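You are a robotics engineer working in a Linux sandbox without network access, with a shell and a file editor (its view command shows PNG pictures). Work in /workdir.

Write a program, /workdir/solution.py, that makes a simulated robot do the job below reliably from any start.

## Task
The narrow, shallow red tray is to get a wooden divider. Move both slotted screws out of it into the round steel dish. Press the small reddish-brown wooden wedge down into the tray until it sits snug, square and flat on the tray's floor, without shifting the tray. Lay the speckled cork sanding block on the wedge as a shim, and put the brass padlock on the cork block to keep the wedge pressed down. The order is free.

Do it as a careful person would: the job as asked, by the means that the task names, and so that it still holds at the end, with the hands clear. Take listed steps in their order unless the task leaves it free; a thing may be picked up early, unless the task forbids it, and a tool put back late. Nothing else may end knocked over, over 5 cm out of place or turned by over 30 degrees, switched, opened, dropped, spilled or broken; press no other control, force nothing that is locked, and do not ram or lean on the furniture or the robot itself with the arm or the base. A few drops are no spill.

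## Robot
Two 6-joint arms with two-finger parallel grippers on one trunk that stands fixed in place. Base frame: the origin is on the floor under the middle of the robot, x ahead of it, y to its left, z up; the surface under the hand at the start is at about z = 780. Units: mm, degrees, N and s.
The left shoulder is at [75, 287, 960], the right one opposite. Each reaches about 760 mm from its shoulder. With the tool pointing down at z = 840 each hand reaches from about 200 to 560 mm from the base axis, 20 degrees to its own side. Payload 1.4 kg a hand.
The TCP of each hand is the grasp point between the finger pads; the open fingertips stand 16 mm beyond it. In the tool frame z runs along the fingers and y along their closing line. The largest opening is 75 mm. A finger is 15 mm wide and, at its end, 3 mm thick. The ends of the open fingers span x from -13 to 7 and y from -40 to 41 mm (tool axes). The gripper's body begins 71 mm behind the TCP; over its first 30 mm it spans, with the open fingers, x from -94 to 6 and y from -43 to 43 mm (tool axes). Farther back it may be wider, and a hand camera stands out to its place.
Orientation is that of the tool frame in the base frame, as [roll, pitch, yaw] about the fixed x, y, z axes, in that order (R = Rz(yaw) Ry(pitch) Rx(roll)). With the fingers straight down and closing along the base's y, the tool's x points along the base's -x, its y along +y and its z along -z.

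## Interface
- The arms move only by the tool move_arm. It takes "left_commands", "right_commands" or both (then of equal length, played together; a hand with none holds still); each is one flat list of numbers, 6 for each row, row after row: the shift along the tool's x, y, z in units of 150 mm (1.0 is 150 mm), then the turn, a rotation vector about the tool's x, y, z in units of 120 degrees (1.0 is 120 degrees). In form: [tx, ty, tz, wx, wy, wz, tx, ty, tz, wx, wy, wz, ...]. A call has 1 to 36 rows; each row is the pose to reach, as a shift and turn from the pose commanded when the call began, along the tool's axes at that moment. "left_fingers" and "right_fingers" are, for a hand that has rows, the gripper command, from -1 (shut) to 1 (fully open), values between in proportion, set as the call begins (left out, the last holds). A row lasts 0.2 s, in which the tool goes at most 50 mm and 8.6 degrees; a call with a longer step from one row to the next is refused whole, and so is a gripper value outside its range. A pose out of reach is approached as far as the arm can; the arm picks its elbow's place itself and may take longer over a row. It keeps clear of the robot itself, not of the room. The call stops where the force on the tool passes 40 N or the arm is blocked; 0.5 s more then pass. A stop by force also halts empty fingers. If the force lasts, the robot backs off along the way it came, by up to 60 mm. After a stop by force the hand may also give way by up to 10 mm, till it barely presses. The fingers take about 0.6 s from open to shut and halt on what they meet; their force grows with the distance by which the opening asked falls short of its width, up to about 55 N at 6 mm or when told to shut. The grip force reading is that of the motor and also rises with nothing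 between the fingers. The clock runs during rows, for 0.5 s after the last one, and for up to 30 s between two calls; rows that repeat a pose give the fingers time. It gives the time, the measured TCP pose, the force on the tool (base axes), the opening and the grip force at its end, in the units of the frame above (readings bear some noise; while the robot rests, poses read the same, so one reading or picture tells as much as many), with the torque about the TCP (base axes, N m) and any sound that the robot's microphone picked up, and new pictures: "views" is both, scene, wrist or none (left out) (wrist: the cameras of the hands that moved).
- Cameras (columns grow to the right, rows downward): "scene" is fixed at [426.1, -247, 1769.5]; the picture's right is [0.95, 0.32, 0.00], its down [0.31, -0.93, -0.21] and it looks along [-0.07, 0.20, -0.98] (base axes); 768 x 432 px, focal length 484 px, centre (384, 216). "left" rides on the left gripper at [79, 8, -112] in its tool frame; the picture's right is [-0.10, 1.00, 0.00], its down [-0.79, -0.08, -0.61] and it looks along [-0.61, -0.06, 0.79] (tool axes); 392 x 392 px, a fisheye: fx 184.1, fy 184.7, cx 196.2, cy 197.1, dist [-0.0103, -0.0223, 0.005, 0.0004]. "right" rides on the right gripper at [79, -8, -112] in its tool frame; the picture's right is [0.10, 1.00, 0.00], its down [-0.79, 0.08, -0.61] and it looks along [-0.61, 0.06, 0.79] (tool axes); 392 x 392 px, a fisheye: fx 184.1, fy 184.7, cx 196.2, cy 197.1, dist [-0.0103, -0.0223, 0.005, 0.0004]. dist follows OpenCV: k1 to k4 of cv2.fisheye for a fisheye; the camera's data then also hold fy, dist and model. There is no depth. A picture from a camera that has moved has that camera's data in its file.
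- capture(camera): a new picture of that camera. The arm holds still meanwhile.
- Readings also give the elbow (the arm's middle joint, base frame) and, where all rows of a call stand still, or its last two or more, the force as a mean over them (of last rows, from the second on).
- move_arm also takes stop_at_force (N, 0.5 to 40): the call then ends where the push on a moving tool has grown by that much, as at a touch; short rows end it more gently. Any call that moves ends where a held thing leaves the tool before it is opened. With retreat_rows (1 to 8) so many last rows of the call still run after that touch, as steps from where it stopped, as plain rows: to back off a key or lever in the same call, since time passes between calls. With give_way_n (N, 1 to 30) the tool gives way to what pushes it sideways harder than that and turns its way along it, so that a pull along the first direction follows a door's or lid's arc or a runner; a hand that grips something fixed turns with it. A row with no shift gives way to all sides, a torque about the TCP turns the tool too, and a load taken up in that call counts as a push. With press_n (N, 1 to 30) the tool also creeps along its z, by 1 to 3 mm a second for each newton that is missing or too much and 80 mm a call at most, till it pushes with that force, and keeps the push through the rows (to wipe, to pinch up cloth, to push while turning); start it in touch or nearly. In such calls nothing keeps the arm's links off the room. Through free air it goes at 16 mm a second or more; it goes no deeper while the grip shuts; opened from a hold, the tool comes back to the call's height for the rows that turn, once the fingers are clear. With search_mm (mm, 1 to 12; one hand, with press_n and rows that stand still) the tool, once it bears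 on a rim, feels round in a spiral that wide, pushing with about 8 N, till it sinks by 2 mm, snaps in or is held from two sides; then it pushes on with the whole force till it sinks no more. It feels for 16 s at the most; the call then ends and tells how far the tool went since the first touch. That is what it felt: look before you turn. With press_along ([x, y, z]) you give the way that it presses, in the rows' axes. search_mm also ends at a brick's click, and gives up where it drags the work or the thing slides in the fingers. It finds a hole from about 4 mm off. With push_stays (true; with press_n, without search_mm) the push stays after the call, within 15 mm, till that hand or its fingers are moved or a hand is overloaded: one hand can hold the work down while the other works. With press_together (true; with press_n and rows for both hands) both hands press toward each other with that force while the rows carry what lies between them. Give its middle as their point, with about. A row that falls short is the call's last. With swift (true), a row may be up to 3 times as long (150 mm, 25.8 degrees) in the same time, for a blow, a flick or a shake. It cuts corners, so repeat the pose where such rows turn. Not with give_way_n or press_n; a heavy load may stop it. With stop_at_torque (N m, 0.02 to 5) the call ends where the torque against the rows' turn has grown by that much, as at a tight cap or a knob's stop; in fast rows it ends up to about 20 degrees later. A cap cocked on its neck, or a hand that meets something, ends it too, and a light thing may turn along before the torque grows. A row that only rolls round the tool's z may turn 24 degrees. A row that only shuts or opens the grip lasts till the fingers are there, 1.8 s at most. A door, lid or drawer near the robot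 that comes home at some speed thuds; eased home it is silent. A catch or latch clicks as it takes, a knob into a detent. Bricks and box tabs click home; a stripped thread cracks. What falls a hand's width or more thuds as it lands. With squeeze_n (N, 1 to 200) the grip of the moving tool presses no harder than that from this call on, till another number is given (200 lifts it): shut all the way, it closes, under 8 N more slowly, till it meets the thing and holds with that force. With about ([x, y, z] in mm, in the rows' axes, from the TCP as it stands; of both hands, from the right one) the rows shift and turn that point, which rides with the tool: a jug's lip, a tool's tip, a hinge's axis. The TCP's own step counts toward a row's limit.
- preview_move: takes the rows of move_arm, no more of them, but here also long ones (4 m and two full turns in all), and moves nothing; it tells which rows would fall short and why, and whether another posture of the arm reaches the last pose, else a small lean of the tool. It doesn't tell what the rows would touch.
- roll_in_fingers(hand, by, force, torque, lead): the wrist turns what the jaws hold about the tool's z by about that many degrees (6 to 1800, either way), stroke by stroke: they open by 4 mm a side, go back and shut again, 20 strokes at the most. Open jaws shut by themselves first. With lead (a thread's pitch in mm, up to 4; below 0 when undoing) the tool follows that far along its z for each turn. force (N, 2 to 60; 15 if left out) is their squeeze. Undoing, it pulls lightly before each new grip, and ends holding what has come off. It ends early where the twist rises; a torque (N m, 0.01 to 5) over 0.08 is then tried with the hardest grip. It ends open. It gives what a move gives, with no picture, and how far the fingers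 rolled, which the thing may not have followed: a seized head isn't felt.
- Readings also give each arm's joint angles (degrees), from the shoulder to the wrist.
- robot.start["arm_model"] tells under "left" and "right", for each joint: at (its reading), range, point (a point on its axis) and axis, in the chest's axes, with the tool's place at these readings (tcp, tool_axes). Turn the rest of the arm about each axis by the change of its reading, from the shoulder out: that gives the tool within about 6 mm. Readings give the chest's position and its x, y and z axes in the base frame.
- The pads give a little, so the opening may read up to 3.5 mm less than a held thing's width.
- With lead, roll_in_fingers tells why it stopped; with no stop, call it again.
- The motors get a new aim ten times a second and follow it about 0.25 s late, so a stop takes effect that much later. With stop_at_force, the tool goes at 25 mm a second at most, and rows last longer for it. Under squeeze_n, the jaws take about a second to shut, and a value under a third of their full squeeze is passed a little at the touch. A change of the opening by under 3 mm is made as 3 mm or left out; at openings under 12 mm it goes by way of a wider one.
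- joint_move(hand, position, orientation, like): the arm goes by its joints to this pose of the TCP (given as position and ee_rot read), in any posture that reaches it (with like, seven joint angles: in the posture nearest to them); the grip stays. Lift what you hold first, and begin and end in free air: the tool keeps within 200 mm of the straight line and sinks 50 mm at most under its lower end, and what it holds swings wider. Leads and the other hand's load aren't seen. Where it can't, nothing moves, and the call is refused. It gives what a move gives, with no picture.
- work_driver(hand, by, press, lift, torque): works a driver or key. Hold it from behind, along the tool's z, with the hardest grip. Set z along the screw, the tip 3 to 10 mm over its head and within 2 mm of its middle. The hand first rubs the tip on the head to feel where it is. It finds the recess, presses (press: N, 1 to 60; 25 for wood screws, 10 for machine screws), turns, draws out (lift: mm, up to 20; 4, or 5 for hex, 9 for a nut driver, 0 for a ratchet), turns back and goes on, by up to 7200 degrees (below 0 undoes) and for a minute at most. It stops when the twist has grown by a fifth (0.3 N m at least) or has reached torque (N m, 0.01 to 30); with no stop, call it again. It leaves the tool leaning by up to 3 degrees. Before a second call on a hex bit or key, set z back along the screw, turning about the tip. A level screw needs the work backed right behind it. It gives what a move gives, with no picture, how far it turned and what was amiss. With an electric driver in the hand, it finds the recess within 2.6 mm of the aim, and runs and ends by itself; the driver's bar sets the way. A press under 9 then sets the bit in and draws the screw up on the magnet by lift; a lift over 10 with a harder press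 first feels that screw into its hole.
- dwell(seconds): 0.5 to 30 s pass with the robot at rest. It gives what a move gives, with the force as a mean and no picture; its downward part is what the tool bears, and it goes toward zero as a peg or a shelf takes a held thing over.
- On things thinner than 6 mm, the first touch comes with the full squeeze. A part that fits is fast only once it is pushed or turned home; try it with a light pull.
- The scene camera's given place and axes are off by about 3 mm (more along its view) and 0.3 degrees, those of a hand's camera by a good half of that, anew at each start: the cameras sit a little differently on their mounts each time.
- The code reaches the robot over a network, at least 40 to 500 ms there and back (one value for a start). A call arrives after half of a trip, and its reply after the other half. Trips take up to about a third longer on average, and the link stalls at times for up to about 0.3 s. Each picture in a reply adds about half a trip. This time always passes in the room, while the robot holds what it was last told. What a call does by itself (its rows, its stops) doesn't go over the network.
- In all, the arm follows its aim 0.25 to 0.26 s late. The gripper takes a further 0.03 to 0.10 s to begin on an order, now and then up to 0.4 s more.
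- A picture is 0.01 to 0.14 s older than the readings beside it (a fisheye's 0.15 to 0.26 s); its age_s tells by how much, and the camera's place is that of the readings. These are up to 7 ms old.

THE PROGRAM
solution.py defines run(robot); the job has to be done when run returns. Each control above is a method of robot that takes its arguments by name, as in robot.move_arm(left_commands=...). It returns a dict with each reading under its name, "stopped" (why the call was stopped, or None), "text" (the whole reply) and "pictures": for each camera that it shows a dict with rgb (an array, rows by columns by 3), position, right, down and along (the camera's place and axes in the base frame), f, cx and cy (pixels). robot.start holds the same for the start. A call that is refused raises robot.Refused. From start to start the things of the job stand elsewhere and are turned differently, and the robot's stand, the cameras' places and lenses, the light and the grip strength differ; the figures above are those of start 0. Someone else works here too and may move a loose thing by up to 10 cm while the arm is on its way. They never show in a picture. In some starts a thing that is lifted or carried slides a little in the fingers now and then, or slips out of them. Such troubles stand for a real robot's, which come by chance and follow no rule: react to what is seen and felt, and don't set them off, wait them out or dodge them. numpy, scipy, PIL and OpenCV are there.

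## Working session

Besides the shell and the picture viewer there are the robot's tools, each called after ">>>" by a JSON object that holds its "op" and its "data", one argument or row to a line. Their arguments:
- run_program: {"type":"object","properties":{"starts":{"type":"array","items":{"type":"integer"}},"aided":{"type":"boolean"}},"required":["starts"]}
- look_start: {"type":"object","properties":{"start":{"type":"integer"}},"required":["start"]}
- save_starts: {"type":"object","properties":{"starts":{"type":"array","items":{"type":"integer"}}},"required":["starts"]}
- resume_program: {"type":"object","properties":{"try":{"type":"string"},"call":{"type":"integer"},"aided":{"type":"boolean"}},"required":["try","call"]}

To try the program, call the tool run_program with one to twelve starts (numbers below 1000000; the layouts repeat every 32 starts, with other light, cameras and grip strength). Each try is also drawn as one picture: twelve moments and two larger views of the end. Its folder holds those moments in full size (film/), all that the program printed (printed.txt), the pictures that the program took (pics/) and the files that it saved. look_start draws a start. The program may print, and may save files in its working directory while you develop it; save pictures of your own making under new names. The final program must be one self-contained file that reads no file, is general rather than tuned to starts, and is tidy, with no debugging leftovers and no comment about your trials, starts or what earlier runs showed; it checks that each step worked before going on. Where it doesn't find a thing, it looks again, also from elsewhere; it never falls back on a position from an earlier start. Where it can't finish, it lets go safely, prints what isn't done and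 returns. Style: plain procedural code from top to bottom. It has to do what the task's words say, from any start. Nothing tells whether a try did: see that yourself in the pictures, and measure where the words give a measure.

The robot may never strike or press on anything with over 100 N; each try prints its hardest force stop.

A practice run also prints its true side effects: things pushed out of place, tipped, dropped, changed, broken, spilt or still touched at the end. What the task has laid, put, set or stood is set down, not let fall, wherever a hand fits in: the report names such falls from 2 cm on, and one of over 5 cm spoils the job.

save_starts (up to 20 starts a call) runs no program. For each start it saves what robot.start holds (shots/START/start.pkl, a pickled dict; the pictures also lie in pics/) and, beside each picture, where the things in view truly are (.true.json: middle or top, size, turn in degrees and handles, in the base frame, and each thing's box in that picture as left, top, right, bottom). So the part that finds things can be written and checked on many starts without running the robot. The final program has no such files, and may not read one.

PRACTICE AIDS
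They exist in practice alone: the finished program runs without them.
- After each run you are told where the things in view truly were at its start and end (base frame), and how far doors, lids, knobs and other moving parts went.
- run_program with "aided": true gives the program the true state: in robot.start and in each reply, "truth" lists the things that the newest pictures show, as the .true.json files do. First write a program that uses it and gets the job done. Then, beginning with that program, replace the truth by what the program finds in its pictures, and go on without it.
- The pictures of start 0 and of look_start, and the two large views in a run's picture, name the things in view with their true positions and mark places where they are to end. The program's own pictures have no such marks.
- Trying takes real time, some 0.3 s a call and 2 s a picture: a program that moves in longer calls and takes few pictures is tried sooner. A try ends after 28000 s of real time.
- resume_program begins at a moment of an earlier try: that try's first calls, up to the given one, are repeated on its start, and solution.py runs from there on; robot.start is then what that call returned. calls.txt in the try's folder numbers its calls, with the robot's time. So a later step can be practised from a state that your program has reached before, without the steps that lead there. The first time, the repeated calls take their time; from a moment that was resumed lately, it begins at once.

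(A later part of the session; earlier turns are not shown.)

```bash
cd /workdir; ls; wc -l src/* dev/*; cat src/a_geom.py
```

```text
dev
pics
runs
shots
solution.py
src
start0
  119 src/a_geom.py
  290 src/b_see.py
   89 src/c_arm.py
   30 dev/common.py
   32 dev/kin.py
   33 dev/lib.py
   22 dev/t_fing.py
   13 dev/t_lag.py
   13 dev/t_over.py
   12 dev/t_scene.py
  653 total
import cv2
import numpy as np
from scipy.spatial.transform import Rotation

# Units are mm and degrees. A pose is a 4 x 4 matrix in the base frame.
BENCH = 780.0
UP = np.array([0.0, 0.0, 1.0])


# ---------------------------------------------------------------- geometry

def turn(vector):
    return Rotation.from_rotvec(vector, degrees=True).as_matrix()


def turn_of(matrix):
    return Rotation.from_matrix(matrix).as_rotvec(degrees=True)


def pose(position=(0, 0, 0), yaw=0.0, axes=None):
    result = np.eye(4)
    result[:3, :3] = turn(UP * yaw) if axes is None else axes
    result[:3, 3] = position
    return result


def yaw_of(frame):
    return np.degrees(np.arctan2(frame[1, 0] - frame[0, 1], frame[0, 0] + frame[1, 1]))


def wrap(angle, period=360.0):
    return (angle + period / 2) % period - period / 2


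def carry(frame, points):
    return np.asarray(points, float) @ frame[:3, :3].T + frame[:3, 3]


def nudged(frame, change):
    """The pose shifted by change[:3] and turned about its own origin by change[3:]."""
    return pose(frame[:3, 3] + change[:3], axes=turn(change[3:]) @ frame[:3, :3])


def change_between(old, new):
    return np.r_[new[:3, 3] - old[:3, 3], turn_of(new[:3, :3] @ old[:3, :3].T)]


def unit(vectors):
    return vectors / np.maximum(np.linalg.norm(vectors, axis=-1, keepdims=True), 1e-9)


# ---------------------------------------------------------------- shapes of the things

def rectangle(length, width, x=0.0, y=0.0):
    return np.array([[-1, -1], [1, -1], [1, 1], [-1, 1]]) * [length / 2, width / 2] + [x, y]


def circle(radius, count=24):
    angles = np.arange(count) * 2 * np.pi / count
    return radius * np.c_[np.cos(angles), np.sin(angles)]


def level(outline, z):
    return np.c_[outline, np.full(len(outline), float(z))]


def solid(outline, low, high):
    """A convex prism as the half spaces normal . point <= offset."""
    along = unit(np.roll(outline, -1, 0) - outline)
    sides = np.c_[along[:, 1], -along[:, 0], np.zeros(len(outline))]
    return np.vstack([sides, UP, -UP]), np.r_[(sides[:, :2] * outline).sum(1), high, -low]


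def edge_pieces(start, end, face, other_face, crease, step, trim=1.0):
    """An edge cut in pieces: middle, half length, both faces' normals, and whether it shows inside the outline."""
    length = np.linalg.norm(end - start)
    count = max(1, int(round((length - 2 * trim) / step)))
    half = (end - start) / length * (length - 2 * trim) / count / 2
    first = start + (end - start) / length * trim
    return [np.r_[first + half * (2 * i + 1), half, face, other_face, crease] for i in range(count)]


def prism(outline, height, creases, step, trim=1.0):
    sides = solid(outline, 0, 0)[0][:-2]
    top, foot = level(outline, height / 2), level(outline, -height / 2)
    edges = []
    for i in range(len(outline)):
        j = (i + 1) % len(outline)
        edges += edge_pieces(top[i], top[j], sides[i], UP, creases, step, trim)
        edges += edge_pieces(foot[i], foot[j], sides[i], -UP, creases, step, trim)
        edges += edge_pieces(foot[j], top[j], sides[i], sides[j], creases, step, trim)
    return {"outline": outline, "height": height, "edges": np.array(edges), "corners": np.vstack([top, foot]),
            "solids": [solid(outline, -height / 2, height / 2)]}


def make_shapes():
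    tray = prism(rectangle(130, 70), 12, False, 8)
    tray["solids"] = [solid(rectangle(130, 70), -6, -2)]
    for wall in (rectangle(130, 3, 0, 33.5), rectangle(130, 3, 0, -33.5),
                 rectangle(3, 70, 63.5, 0), rectangle(3, 70, -63.5, 0)):
        tray["solids"].append(solid(wall, -6, 6))

    dish = prism(circle(55), 20, False, 14, 0)
    rim = dish["edges"][dish["edges"][:, 11] > 0.5]
    rim[:, 12] = True
    dish.update(edges=rim, corners=level(circle(55), 10))

    wedge = prism(np.array([[-29, -22.5], [21, -11.5], [29, 17.5], [-17, 22.5]]), 18, True, 6)

    cork = prism(rectangle(110, 62), 30, False, 11, 3)

    padlock = prism(rectangle(40, 35), 15, False, 6, 3)
    bow = np.radians(np.arange(0, 181, 30))
    padlock["shackle"] = level(np.vstack([[[12, 21], [12, 26], [-12, 21], [-12, 26]],
                                          np.c_[12 * np.cos(bow), 30 + 12 * np.sin(bow)]]), 0)
    return {"tray": tray, "dish": dish, "wedge": wedge, "cork": cork, "padlock": padlock}


SHAPES = make_shapes()
```

```bash
cd /workdir; cat src/b_see.py
```

```text
# ---------------------------------------------------------------- pictures

def project(view, points):
    """Pixels of points given in the base frame."""
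    frame = view["pose"]
    x, y, z = np.moveaxis((np.asarray(points, float) - frame[:3, 3]) @ frame[:3, :3], -1, 0)
    if view["dist"] is None:
        scale = 1 / np.maximum(z, 1e-3)
    else:
        radius = np.hypot(x, y) + 1e-9
        angle = np.arctan2(radius, z)
        scale = angle * np.polyval(np.r_[view["dist"][::-1], 1], np.minimum(angle, 1.6) ** 2) / radius
    return np.stack([x * scale, y * scale], -1) * view["focal"] + view["centre"]


def rays(view, pixels):
    """Directions in the base frame along which pixels look."""
    flat = (np.asarray(pixels, float) - view["centre"]) / view["focal"]
    if view["dist"] is None:
        local = np.concatenate([flat, np.ones(flat.shape[:-1] + (1,))], -1)
    else:
        radius = np.linalg.norm(flat, axis=-1, keepdims=True)
        angle = radius
        for _ in range(6):
            angle = radius / np.polyval(np.r_[view["dist"][::-1], 1], np.minimum(angle, 1.6) ** 2)
        local = np.concatenate([unit(flat) * np.sin(angle), np.cos(angle)], -1)
    return unit(local @ view["pose"][:3, :3].T)


def on_plane(view, pixels, z):
    origin, ways = view["pose"][:3, 3], rays(view, pixels)
    return origin + ways * ((z - origin[2]) / np.minimum(ways[..., 2:], -1e-3))


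def sample(image, pixels):
    flat = np.clip(pixels, -10, 5000).astype(np.float32).reshape(-1, pixels.shape[-2], 2)
    values = cv2.remap(image, flat, None, cv2.INTER_LINEAR)
    return values.reshape(pixels.shape[:-1] + image.shape[2:])


def ramp(values, zero, one):
    return np.clip((values - zero) / (one - zero), 0, 1)


def bench_grid(step, z=BENCH):
    x, y = np.meshgrid(np.arange(150, 800, step), np.arange(-560, 560, step))
    return np.stack([x, y, np.full(x.shape, z)], -1).astype(float)


def make_view(picture, frame=None, covered=None):
    """A picture with its colours taken relative to the bench's wood, and a map of likeness for each material."""
    if frame is None:
        frame = pose(picture["position"], axes=np.array([picture[k] for k in ("right", "down", "along")]).T)
    rgb = np.asarray(picture["rgb"], np.float32)
    view = {"pose": frame, "dist": None if picture.get("dist") is None else np.asarray(picture["dist"], float),
            "focal": np.array([picture["f"], picture.get("fy", picture["f"])], float),
            "centre": np.array([picture["cx"], picture["cy"]], float) - 0.5, "rgb": rgb}
    rows, columns = np.indices(rgb.shape[:2])
    free = np.ones(rgb.shape[:2], bool)
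    if view["dist"] is not None:
        free = np.hypot(columns - view["centre"][0], rows - view["centre"][1]) < min(rgb.shape[:2]) / 2 - 5
    if covered is not None:
        free &= ~covered
    view["free"] = free.astype(np.float32)

    smooth = cv2.GaussianBlur(rgb, (0, 0), 0.8)
    logs = np.log(smooth + 8)
    red, yellow = logs[..., 0] - logs[..., 1], logs[..., 1] - logs[..., 2]
    spots = on_plane(view, np.stack([columns, rows], -1), BENCH)
    wood = free & (abs(spots[..., 0] - 550) < 350) & (abs(spots[..., 1]) < 500)
    wood &= (red > 0.06) & (red < 0.32) & (yellow > 0.1) & (yellow < 0.42) & (smooth[..., 0] > 50)
    bench = np.median(smooth[wood], 0) if wood.sum() > 200 else np.array([170.0, 140.0, 108.0])

    light = logs.mean(-1) - np.log(bench + 8).mean()
    red, yellow = red - np.log((bench[0] + 8) / (bench[1] + 8)), yellow - np.log((bench[1] + 8) / (bench[2] + 8))
    rose, rich = red - 0.6 * yellow, yellow + 0.6 * red
    plain = (wood & (abs(rose) < 0.035) & (abs(rich) < 0.1)).astype(np.float32)
    share = cv2.blur(plain, (81, 81)) + 0.05
    rose, rich = [(tint - cv2.blur(tint * plain, (81, 81)) / share).astype(np.float32) for tint in (rose, rich)]
    lit = ramp(light, -1.4, -0.9)
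    steel = ramp(rich, -0.12, -0.24) * ramp(abs(rose), 0.2, 0.1) * ramp(rich, -0.65, -0.5)
    view["like"] = {
        "tray": ramp(rose, 0.3, 0.55) * lit,
        "dish": steel * lit,
        "wedge": ramp(rose, 0.02, 0.05) * ramp(rose, 0.4, 0.25) * ramp(rich, -0.14, -0.06) * lit,
        "cork": ramp(rich, 0.03, 0.09) * ramp(rose, 0.3, 0.2) * lit,
        "padlock": np.maximum(ramp(rose, -0.035, -0.075) * ramp(rich, -0.3, -0.2) * lit,
                              ramp(smooth[..., :2].min(-1), 225, 245)),
        "shackle": steel}
    mix = np.array([[1 / 3, 1 / 3, 1 / 3], [4, -6.4, 2.4], [1.2, 0.8, -2]])
    view["colour"] = (cv2.GaussianBlur(rgb, (0, 0), 0.6) / bench @ mix.T).astype(np.float32)
    return view


def hidden(points, eye, name, things):
    """Which of the points have another thing between them and the eye."""
    blocked = np.zeros(len(points), bool)
    for other, frame in things.items():
        if other == name:
            continue
        inverse = np.linalg.inv(frame)
        start = carry(inverse, eye)
        ways = carry(inverse, points) - start
        for normals, offsets in SHAPES[other]["solids"]:
            slope, room = ways @ normals.T, offsets + 1.0 - normals @ start
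            at = room / np.where(abs(slope) < 1e-9, 1e-9, slope)
            enter = np.where(slope < 0, at, 0).max(1)
            leave = np.where(slope >= 0, at, 1).min(1)
            blocked |= (enter < leave) & (enter < 0.99)
    return blocked


def seen_edges(view, name, frame, things):
    """The pieces of a thing's edges that the view shows: places, pixels, half lengths and outward normals."""
    edges, eye = SHAPES[name]["edges"], view["pose"][:3, 3]
    towards = carry(np.linalg.inv(frame), eye) - edges[:, :3]
    first, second = (towards * edges[:, 6:9]).sum(1) > 0, (towards * edges[:, 9:12]).sum(1) > 0
    keep = (first ^ second) | (first & second & (edges[:, 12] > 0))
    edges, outline = edges[keep], (first ^ second)[keep] | (name == "dish")
    points = carry(frame, edges[:, :3])
    pixels = project(view, points)
    half = project(view, carry(frame, edges[:, :3] + edges[:, 3:6])) - pixels
    normal = unit(half[:, ::-1] * [1, -1])
    normal *= np.sign(((pixels - project(view, carry(frame, SHAPES[name]["corners"].mean(0)))) * normal).sum(1))[:, None]
    keep = ~hidden(points, eye, name, things) & (np.linalg.norm(half, axis=1) > 0.15)
    return points[keep], pixels[keep], half[keep], normal[keep], outline[keep]


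def edge_profiles(view, pixels, half, normal, reach):
    """Strength of the colour step across each piece, at offsets up to reach pixels from it."""
    offsets = np.arange(-reach - 0.75, reach + 0.8, 0.25)
    along = np.array([-0.8, -0.4, 0, 0.4, 0.8])
    spots = (pixels[:, None, None] + half[:, None, None] * along[:, None, None]
             + normal[:, None, None] * offsets[:, None])
    colour = sample(view["colour"], spots).mean(1)
    strength = np.linalg.norm(colour[:, 6:] - colour[:, :-6], axis=-1)
    return offsets[3:-3], strength, sample(view["free"], spots).min((1, 2)) > 0.99


def edge_offsets(view, pixels, half, normal, reach):
    """How far along its normal each piece really lies, and a weight that is zero where no edge is seen."""
    offsets, strength, free = edge_profiles(view, pixels, half, normal, reach + 0.5)
    peak = np.zeros(strength.shape, bool)
    peak[:, 1:-1] = (strength[:, 1:-1] >= strength[:, :-2]) & (strength[:, 1:-1] > strength[:, 2:])
    merit = peak * np.sqrt(strength) * np.exp(-0.5 * (offsets / reach) ** 2)
    best, rows = np.clip(merit.argmax(1), 1, len(offsets) - 2), np.arange(len(pixels))
    before, top, after = strength[rows, best - 1], strength[rows, best], strength[rows, best + 1]
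    fine = np.clip(0.5 * (before - after) / np.minimum(before - 2 * top + after, -1e-6), -1, 1)
    weight = ramp(top, 0.04, 0.2) * (merit.max(1) > 0) * free
    return offsets[best] + 0.25 * fine, weight, free


def pixel_slopes(view, points, normal):
    """Pixels that a point moves along its normal for each mm along x, y and z."""
    moved = project(view, points[:, None] + 0.1 * np.eye(3)) - project(view, points)[:, None]
    return (moved * normal[:, None]).sum(-1) / 0.1


def fit(view, things, slack, camera_slack=None, pivot=None, held=None, shifts=None, reaches=(3, 2, 2, 1.5, 1.5)):
    """Moves the things named in slack, and the camera about pivot, until their edges lie on the picture's.

    Each slack is six standard deviations, of shift and turn. The held thing moves with the camera. Shifts are
    pixels by which things are already known to be off. Gives the new view and things, the camera's change,
    and for each thing the share of its visible edges that were met and how many these are.
    """
    names = list(slack)
    spread = np.concatenate([np.zeros(6) if camera_slack is None else camera_slack] + [slack[n] for n in names])
    spread = np.maximum(spread, 1e-3)
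    anchor = pose(view["pose"][:3, 3] if pivot is None else pivot)
    change = np.zeros(len(spread))
    now, placed, met = dict(view), dict(things), {}
    targets = {n: project(view, carry(things[n], SHAPES[n]["corners"])) + s for n, s in (shifts or {}).items()}
    for reach in [None] * 3 * bool(targets) + list(reaches):
        rows, misses, weights = [np.zeros((0, len(change)))], [np.zeros(0)], [np.zeros(0)]
        for index, name in enumerate(names):
            if reach is None and name not in targets:
                continue
            if reach is None:
                points = np.repeat(carry(placed[name], SHAPES[name]["corners"]), 2, 0)
                normal = np.tile(np.eye(2), (len(points) // 2, 1))
                miss = ((np.repeat(targets[name], 2, 0) - project(now, points)) * normal).sum(1)
                weight = np.full(len(points), 2 / len(points))
            else:
                points, pixels, half, normal, _ = seen_edges(now, name, placed[name], placed)
                met[name] = (0.0, 0)
                if not len(points):
                    continue
                miss, weight, free = edge_offsets(now, pixels, half, normal, reach)
                met[name] = (float(((abs(miss) < 1) * np.sqrt(weight)).sum() / max(free.sum(), 1)), int(free.sum()))
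                weight = weight * np.minimum(np.linalg.norm(half, axis=1) / 2, 1) / 0.5 ** 2
                weight = weight / (1 + (miss / (0.4 * reach)) ** 2) ** 2
            slope = pixel_slopes(now, points, normal)
            row = np.zeros((len(points), len(change)))
            row[:, 6 * index + 6:6 * index + 12] = np.c_[slope, np.radians(np.cross(points - placed[name][:3, 3], slope))]
            if name != held:
                row[:, :6] = -np.c_[slope, np.radians(np.cross(points - anchor[:3, 3] - change[:3], slope))]
            rows.append(row)
            misses.append(miss)
            weights.append(weight)
        rows, misses, weights = np.vstack(rows), np.concatenate(misses), np.concatenate(weights)
        change += np.linalg.solve((rows.T * weights) @ rows + np.diag(spread ** -2.0),
                                  (rows.T * weights) @ misses - change / spread ** 2)
        motion = nudged(anchor, change[:6]) @ np.linalg.inv(anchor)
        now["pose"] = motion @ view["pose"]
        for index, name in enumerate(names):
            placed[name] = nudged(things[name], change[6 * index + 6:6 * index + 12])
            if name == held:
                placed[name] = motion @ placed[name]
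    return now, placed, change[:6], met


def likeness(view, name, frame, things, shifts):
    """How well the thing fits the picture, from 0 to about 1, at each of these shifts in pixels."""
    points, pixels, half, normal, outline = seen_edges(view, name, frame, things)
    if outline.sum() < 4:
        return np.zeros(len(shifts))

    def mean_at(image, spots, least):
        spots = spots + shifts[:, None]
        free = sample(view["free"], spots)
        return (sample(image, spots) * free).sum(1) / np.maximum(free.sum(1), least * spots.shape[1])

    shape = SHAPES[name]
    top = level(shape["outline"][::max(1, len(shape["outline"]) // 8)], shape["height"] / 2)
    face = carry(frame, np.vstack([top * [k, k, 1] for k in (0.25, 0.6)] + [(top + np.roll(top, 1, 0)) * [0.35, 0.35, 0.5]]))
    face = face[~hidden(face, view["pose"][:3, 3], name, things)]
    like = view["like"][name]
    within = mean_at(like, np.vstack([(pixels - 1.5 * normal)[outline], project(view, face)]), 0.5)
    around = mean_at(like, (pixels + 2.5 * normal)[outline], 0.5)
    spots = pixels + shifts[:, None]
    step = np.linalg.norm(sample(view["colour"], spots + normal) - sample(view["colour"], spots - normal), axis=-1)
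    free = sample(view["free"], spots)
    edges = (ramp(step, 0.04, 0.25) * free).sum(1) / np.maximum(free.sum(1), 0.5 * len(pixels))
    score = 0.6 * (within - around) + 0.4 * edges
    if name == "padlock":
        score = 0.75 * score + 0.25 * mean_at(view["like"]["shackle"], project(view, carry(frame, shape["shackle"])), 0.5)
    return score


def pixel_grid(reach, step=1.0):
    line = np.arange(-round(reach / step), round(reach / step) + 1) * step
    return np.stack(np.meshgrid(line, line), -1).reshape(-1, 2)


def best_shift(view, name, frame, things, reach):
    shifts = pixel_grid(reach, max(1.0, reach / 12))
    scores = likeness(view, name, frame, things, shifts)
    shifts = shifts[scores.argmax()] + pixel_grid(2, 0.5)
    scores = likeness(view, name, frame, things, shifts)
    return scores.max(), shifts[scores.argmax()]


def blobs(view, name, z, near, radius, count):
    """Places on the plane z where a patch of the thing's colour and size stands out."""
    grid = bench_grid(3, z)
    pixels = project(view, grid)
    like = sample(view["like"][name] * view["free"], pixels)
    size = np.sqrt(cv2.contourArea(SHAPES[name]["outline"].astype(np.float32))) / 3
    score = cv2.GaussianBlur(like, (0, 0), 0.3 * size) - cv2.GaussianBlur(like, (0, 0), 0.8 * size)
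    if near is not None:
        score[np.linalg.norm(grid[..., :2] - near[:2], axis=-1) > radius] = 0
    peaks = (score == cv2.dilate(score, np.ones((int(size), int(size))))) & (score > 0.08)
    return grid[peaks][np.argsort(-score[peaks])[:count]]


FLAT = np.array([1, 1, 0, 0, 0, 1.0])
YAW_RANGE = {"tray": 180, "dish": 1, "wedge": 360, "cork": 180, "padlock": 360}


def search(view, name, things, near=None, radius=0.0, floor=BENCH):
    """The best pose for a thing lying flat on the plane floor anywhere in the view, and its likeness."""
    z = floor + SHAPES[name]["height"] / 2
    trials = []
    for spot in blobs(view, name, z, near, radius, 5):
        middle = project(view, spot)
        scale = view["focal"][0] / np.linalg.norm(spot - view["pose"][:3, 3])
        reach = scale * (9 if name in ("wedge", "padlock") else 18)
        shifts = pixel_grid(reach, max(1.0, reach / 6))
        for yaw in range(0, YAW_RANGE[name], 10):
            scores = likeness(view, name, pose(spot, yaw), things, shifts)
            trials.append((scores.max(), pose(on_plane(view, middle + shifts[scores.argmax()], z), yaw)))
    best = (0.0, None)
    for _, frame in sorted(trials, key=lambda trial: -trial[0])[:6]:
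        frame = fit(view, {**things, name: frame}, {name: 10 * FLAT})[1][name]
        score = likeness(view, name, frame, things, np.zeros((1, 2)))[0]
        if score > best[0]:
            best = (score, frame)
    return best
```

```bash
cd /workdir; cat src/c_arm.py; cat solution.py | tail -120; cat dev/common.py dev/lib.py
```

```text
# ---------------------------------------------------------------- the arms

SHOULDER_OUT, UPPER_ARM, FOREARM, WRIST_LINK = 20.0, 264.0, 252.2, 73.7
WRIST_TO_TCP = np.array([44.0, 0.0, 166.5])
FRICTION_LAG = np.array([0.25, 0.9, 0.6, 0.35, 0.3, 0.3])


def joints_for(arm, frames):
    """Joint angles for tool poses (azimuth, shoulder, elbow, pitch, swing, roll) and the reach to spare."""
    frames = np.asarray(frames).reshape(-1, 4, 4)
    wrist = frames[:, :3, 3] - frames[:, :3, :3] @ WRIST_TO_TCP - arm["base"]
    azimuth = np.arctan2(wrist[:, 1], wrist[:, 0])
    local = Rotation.from_rotvec(-azimuth[:, None] * UP) * Rotation.from_matrix(frames[:, :3, :3])
    pitch, swing, roll = local.as_euler("YXZ").T
    pitch = pitch % (2 * np.pi)
    out = np.hypot(wrist[:, 0], wrist[:, 1]) - SHOULDER_OUT - WRIST_LINK * np.sin(pitch)
    rise = wrist[:, 2] - WRIST_LINK * np.cos(pitch)
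    span = np.hypot(out, rise)
    elbow = np.arccos(np.clip((span ** 2 - UPPER_ARM ** 2 - FOREARM ** 2) / (2 * UPPER_ARM * FOREARM), -1, 1))
    shoulder = np.arctan2(out, rise) - np.arctan2(FOREARM * np.sin(elbow), UPPER_ARM + FOREARM * np.cos(elbow))
    joints = np.degrees(np.c_[azimuth, shoulder, elbow, pitch - shoulder - elbow, swing, roll])
    spare = np.min([UPPER_ARM + FOREARM - span, 3 * (101 - joints[:, 3]), 3 * (joints[:, 3] + 74),
                    2 * (116 - abs(joints[:, 5])), 2 * (155 - joints[:, 2])], 0)
    return joints, spare


def tool_at(arm, joints):
    links = np.radians(np.cumsum(joints[1:4]))
    lengths = np.array([UPPER_ARM, FOREARM, WRIST_LINK])
    wrist = turn(UP * joints[0]) @ [SHOULDER_OUT + lengths @ np.sin(links), 0, lengths @ np.cos(links)]
    axes = turn(UP * joints[0]) @ Rotation.from_euler("YXZ", [sum(joints[1:4]), *joints[4:]], degrees=True).as_matrix()
    return pose(arm["base"] + wrist + axes @ WRIST_TO_TCP, axes=axes)


def tool_pose(position, heading, lean):
    """Fingers down, the camera behind them as seen along heading, and the tips leaning that way by lean."""
    return pose(position, axes=turn(UP * heading) @ turn([0, 180 - lean, 0]))


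def note_readings(arm, reply):
    hand = arm["hand"]
    axes = Rotation.from_euler("xyz", reply[hand + "_ee_rot"], degrees=True).as_matrix()
    arm.update(read=pose(reply[hand + "_position"], axes=axes), gap=reply[hand + "_finger_gap"],
               force=np.array(reply[hand + "_wrist_force"]))


def new_arm(start, hand):
    base = np.array(start["arm_model"][hand]["point"][0]) * [1, 1, 0] + start["chest position"]
    arm = {"hand": hand, "base": base, "lag": np.zeros(6), "play": FRICTION_LAG.copy(), "error": np.zeros(6)}
    note_readings(arm, start)
    return arm


def send(robot, arm, aims, hold=2, **options):
    """Plays joint aims as rows. Keeps track of how far each joint's aim is ahead of its reading."""
    hand = arm["hand"]
    before = joints_for(arm, arm["read"])[0][0]
    path = [before + arm["lag"]]
    for aim in aims:
        step = change_between(tool_at(arm, path[-1]), tool_at(arm, aim))
        parts = int(max(np.linalg.norm(step[:3]) / 40, np.linalg.norm(step[3:]) / 7)) + 1
        path += list(np.linspace(path[-1], aim, parts + 1)[1:])
    path += [path[-1]] * hold
    done, reply = 0, {"stopped": None}
    while done < len(path) - 1 and not reply["stopped"]:
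        origin, rows = np.linalg.inv(tool_at(arm, path[done])), []
        for aim in path[done + 1:done + 25]:
            local = origin @ tool_at(arm, aim)
            rows += [*(local[:3, 3] / 150), *(turn_of(local[:3, :3]) / 120)]
        done += len(rows) // 6
        reply = robot.move_arm(**{hand + "_commands": [float(value) for value in rows]}, **options)
    note_readings(arm, reply)
    arm["lag"] = np.zeros(6) if reply["stopped"] else path[-1] - joints_for(arm, arm["read"])[0][0]
    return reply


def follow(robot, arm, frames, **options):
    """Takes the tool's reading through these poses, aiming each joint ahead by what its friction holds back."""
    now = joints_for(arm, arm["read"])[0][0]
    first, lag, aims = now, arm["lag"].copy(), []
    for joints in joints_for(arm, frames)[0]:
        moving = abs(joints - now) > 0.04
        lag = np.where(moving, np.sign(joints - now) * arm["play"], lag)
        now = np.where(moving, joints, now)
        aims.append(now + lag)
    reply = send(robot, arm, aims, **options)
    return reply


def joints_for(arm, frames):
    """Joint angles for tool poses (azimuth, shoulder, elbow, pitch, swing, roll) and the reach to spare."""
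    frames = np.asarray(frames).reshape(-1, 4, 4)
    wrist = frames[:, :3, 3] - frames[:, :3, :3] @ WRIST_TO_TCP - arm["base"]
    azimuth = np.arctan2(wrist[:, 1], wrist[:, 0])
    local = Rotation.from_rotvec(-azimuth[:, None] * UP) * Rotation.from_matrix(frames[:, :3, :3])
    pitch, swing, roll = local.as_euler("YXZ").T
    pitch = pitch % (2 * np.pi)
    out = np.hypot(wrist[:, 0], wrist[:, 1]) - SHOULDER_OUT - WRIST_LINK * np.sin(pitch)
    rise = wrist[:, 2] - WRIST_LINK * np.cos(pitch)
    span = np.hypot(out, rise)
    elbow = np.arccos(np.clip((span ** 2 - UPPER_ARM ** 2 - FOREARM ** 2) / (2 * UPPER_ARM * FOREARM), -1, 1))
    shoulder = np.arctan2(out, rise) - np.arctan2(FOREARM * np.sin(elbow), UPPER_ARM + FOREARM * np.cos(elbow))
    joints = np.degrees(np.c_[azimuth, shoulder, elbow, pitch - shoulder - elbow, swing, roll])
    spare = np.min([UPPER_ARM + FOREARM - span, 3 * (101 - joints[:, 3]), 3 * (joints[:, 3] + 74),
                    2 * (116 - abs(joints[:, 5])), 2 * (155 - joints[:, 2])], 0)
    return joints, spare


def tool_at(arm, joints):
    links = np.radians(np.cumsum(joints[1:4]))
    lengths = np.array([UPPER_ARM, FOREARM, WRIST_LINK])
    wrist = turn(UP * joints[0]) @ [SHOULDER_OUT + lengths @ np.sin(links), 0, lengths @ np.cos(links)]
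    axes = turn(UP * joints[0]) @ Rotation.from_euler("YXZ", [sum(joints[1:4]), *joints[4:]], degrees=True).as_matrix()
    return pose(arm["base"] + wrist + axes @ WRIST_TO_TCP, axes=axes)


def tool_pose(position, heading, lean):
    """Fingers down, the camera behind them as seen along heading, and the tips leaning that way by lean."""
    return pose(position, axes=turn(UP * heading) @ turn([0, 180 - lean, 0]))


def note_readings(arm, reply):
    hand = arm["hand"]
    axes = Rotation.from_euler("xyz", reply[hand + "_ee_rot"], degrees=True).as_matrix()
    arm.update(read=pose(reply[hand + "_position"], axes=axes), gap=reply[hand + "_finger_gap"],
               force=np.array(reply[hand + "_wrist_force"]))


def new_arm(start, hand):
    base = np.array(start["arm_model"][hand]["point"][0]) * [1, 1, 0] + start["chest position"]
    arm = {"hand": hand, "base": base, "lag": np.zeros(6), "play": FRICTION_LAG.copy(), "error": np.zeros(6)}
    note_readings(arm, start)
    return arm


def send(robot, arm, aims, hold=2, **options):
    """Plays joint aims as rows. Keeps track of how far each joint's aim is ahead of its reading."""
    hand = arm["hand"]
    before = joints_for(arm, arm["read"])[0][0]
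    path = [before + arm["lag"]]
    for aim in aims:
        step = change_between(tool_at(arm, path[-1]), tool_at(arm, aim))
        parts = int(max(np.linalg.norm(step[:3]) / 40, np.linalg.norm(step[3:]) / 7)) + 1
        path += list(np.linspace(path[-1], aim, parts + 1)[1:])
    path += [path[-1]] * hold
    done, reply = 0, {"stopped": None}
    while done < len(path) - 1 and not reply["stopped"]:
        origin, rows = np.linalg.inv(tool_at(arm, path[done])), []
        for aim in path[done + 1:done + 25]:
            local = origin @ tool_at(arm, aim)
            rows += [*(local[:3, 3] / 150), *(turn_of(local[:3, :3]) / 120)]
        done += len(rows) // 6
        reply = robot.move_arm(**{hand + "_commands": [float(value) for value in rows]}, **options)
    note_readings(arm, reply)
    arm["lag"] = np.zeros(6) if reply["stopped"] else path[-1] - joints_for(arm, arm["read"])[0][0]
    return reply


def follow(robot, arm, frames, **options):
    """Takes the tool's reading through these poses, aiming each joint ahead by what its friction holds back."""
    now = joints_for(arm, arm["read"])[0][0]
    first, lag, aims = now, arm["lag"].copy(), []
    for joints in joints_for(arm, frames)[0]:
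        moving = abs(joints - now) > 0.04
        lag = np.where(moving, np.sign(joints - now) * arm["play"], lag)
        now = np.where(moving, joints, now)
        aims.append(now + lag)
    reply = send(robot, arm, aims, **options)
    return reply

import pickle
def run(robot):
    np.set_printoptions(precision=2,suppress=True,linewidth=200)
    st=robot.start; LOG=[]
    rng=np.random.default_rng(1)
    tr={t['name']:t for t in st['truth']}
    arms={h:new_arm(st,h) for h in ('left','right')}
    def go(h,G,tag,look=False,**kw):
        a=arms[h]; q0=joints_for(a,a['read'])[0][0]; q1=joints_for(a,G)[0][0]
        n=max(2,int(np.linalg.norm(G[:3,3]-a['read'][:3,3])/25)+1)
        if np.linalg.norm(G[:3,3]-a['read'][:3,3])<90 and abs(q1-q0).max()<25:
            d=change_between(a['read'],G); fr=[nudged(a['read'],d*i/n) for i in range(1,n+1)]
        else: fr=[tool_at(a,q) for q in np.linspace(q0,q1,n+1)[1:]]
        r=follow(robot,a,fr,views='wrist' if look else 'none',hold=3 if look else 2,**kw)
        q=joints_for(a,a['read'])[0][0]
        print(tag,h,r['t'],'miss',change_between(G,a['read'])[:3],'dq',q-q0,'lag',a['lag'],r['stopped'])
        LOG.append(dict(tag=tag,hand=h,goal=G,lag=a['lag'].copy(),r=r))
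    for h,sy in (('left',1),('right',-1)): go(h,tool_pose([260,440*sy,990],0,10),'park',True)
    LOG.append(dict(tag='scene',r=robot.capture(camera='scene')))
    for h,sy,names in (('right',-1,['wood offcut','sanding block','red screw tray']),('left',1,['padlock','steel dish','red screw tray'])):
        a=arms[h]
        for name in names:
            c=np.array(tr[name]['centre']); az=np.degrees(np.arctan2(c[1]-a['base'][1],c[0]-a['base'][0]))
            for k in range(300):
                hd=az+rng.uniform(-90,90)*(0.98**k); lean=rng.uniform(-5,15)+k*0.15
                Gs=[tool_pose([c[0],c[1],c[2]+z],hd,lean) for z in (90,60,38)]
                if joints_for(a,Gs)[1].min()>10 and lean<46: break
            else: continue
            print(name,'heading',hd-az,'lean',lean)
            for i,G in enumerate(Gs): go(h,G,name,True)
            if name=='red screw tray':
                G=Gs[-1].copy()
                for k in range(6):
                    G=nudged(Gs[-1],np.r_[rng.uniform(-3,3,3),rng.uniform(-1,1,3)]); go(h,G,'fine',k%2==1)
            go(h,Gs[0],'up')
        go(h,tool_pose([260,440*sy,990],0,10),'park')
    pickle.dump((st,LOG),open('log.pkl','wb'))
import json,pickle,numpy as np,cv2
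def truth(s):
    d={}
    for c in ['scene','left','right']:
        for t in json.load(open(f'/workdir/shots/{s}/pics/000_{c}.true.json'))['things']:
            k=t['name']+str(t.get('centre',t.get('top')))
            d.setdefault(k,t)
    return list(d.values())
def start(s): return pickle.load(open(f'/workdir/shots/{s}/start.pkl','rb'))
def get(tr,name): return [t for t in tr if t['name']==name]
def project(cam,P):
    P=np.asarray(P,float)-np.asarray(cam['position'])
    x=P@np.asarray(cam['right']); y=P@np.asarray(cam['down']); z=P@np.asarray(cam['along'])
    if 'dist' in cam:
        r=np.hypot(x,y)+1e-9; th=np.arctan2(r,z); k=cam['dist']; t2=th*th
        d=th*(1+t2*(k[0]+t2*(k[1]+t2*(k[2]+t2*k[3]))))
        return np.stack([cam['f']*d*x/r+cam['cx'],cam['fy']*d*y/r+cam['cy']],-1)
    return np.stack([cam['f']*x/z+cam['cx'],cam['f']*y/z+cam['cy']],-1)
def rect(cam,c,yaw,z,hw,hh,res,interp=cv2.INTER_CUBIC):
    u,v=np.meshgrid(np.arange(-hw,hw,res),np.arange(hh,-hh,-res))
    a=np.radians(yaw)
    P=np.stack([c[0]+u*np.cos(a)-v*np.sin(a),c[1]+u*np.sin(a)+v*np.cos(a),u*0+z],-1)
    uv=project(cam,P).astype(np.float32)
    return cv2.remap(cam['rgb'],uv[...,0],uv[...,1],interp)
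from scipy.spatial.transform import Rotation as Rot
def pose(R,p):
    T=np.eye(4); T[:3,:3]=R; T[:3,3]=p; return T
def reading(r,h):
    return pose(Rot.from_euler('xyz',r[h+'_ee_rot'],degrees=True).as_matrix(),r[h+'_position'])
def campose(c): return pose(np.array([c['right'],c['down'],c['along']]).T,c['position'])
import sys,glob,types,json,pickle,numpy as np,cv2
np.set_printoptions(precision=2,suppress=True,linewidth=200)
def load():
    m=types.ModuleType('sol'); src=''.join(open(f).read() for f in sorted(glob.glob('/workdir/src/[a-y]_*.py')))
    open('/tmp/sol_all.py','w').write(src)
    exec(compile(src,'/tmp/sol_all.py','exec'),m.__dict__); return m
S=load()
from common import truth,start,get,reading,campose
NAMES={'red screw tray':'tray','steel dish':'dish','wood offcut':'wedge','sanding block':'cork','padlock':'padlock'}
def true_things(tr):
    o={}
    for t in tr:
        if t['name'] in NAMES:
            n=NAMES[t['name']]; T=S.pose(t['centre'],t['yaw'])
            if n=='padlock': T=T@S.pose([0,-13.5,0.5])
            o[n]=T
    return o
def draw(view,things,k=3,col=(0,255,0),im=None):
    if im is None: im=cv2.resize(view['rgb'][:,:,::-1].astype(np.uint8),None,fx=k,fy=k,interpolation=cv2.INTER_CUBIC)
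    for n,T in things.items():
        if n not in S.SHAPES or T is None: continue
        P,px,half,nr,ol=S.seen_edges(view,n,T,{a:b for a,b in things.items() if a in S.SHAPES and b is not None})
        for p,h in zip(px,half):
            a=((p-.7*h+.5)*k-.5)*16; b=((p+.7*h+.5)*k-.5)*16
            if abs(a).max()<1e6: cv2.line(im,tuple(int(v) for v in a),tuple(int(v) for v in b),col,1,cv2.LINE_AA,4)
        if n=='padlock':
            for p in S.project(view,S.carry(T,S.SHAPES[n]['shackle'])):
                if abs(p).max()<1e4: cv2.circle(im,tuple(int(v) for v in (p+.5)*k),1,col,-1)
    return im
def sheet(ims,cols,path='/tmp/m.png'):
    ims=list(ims)
    while len(ims)%cols: ims.append(np.zeros_like(ims[0]))
    cv2.imwrite(path,np.vstack([np.hstack(ims[i:i+cols]) for i in range(0,len(ims),cols)]))
```

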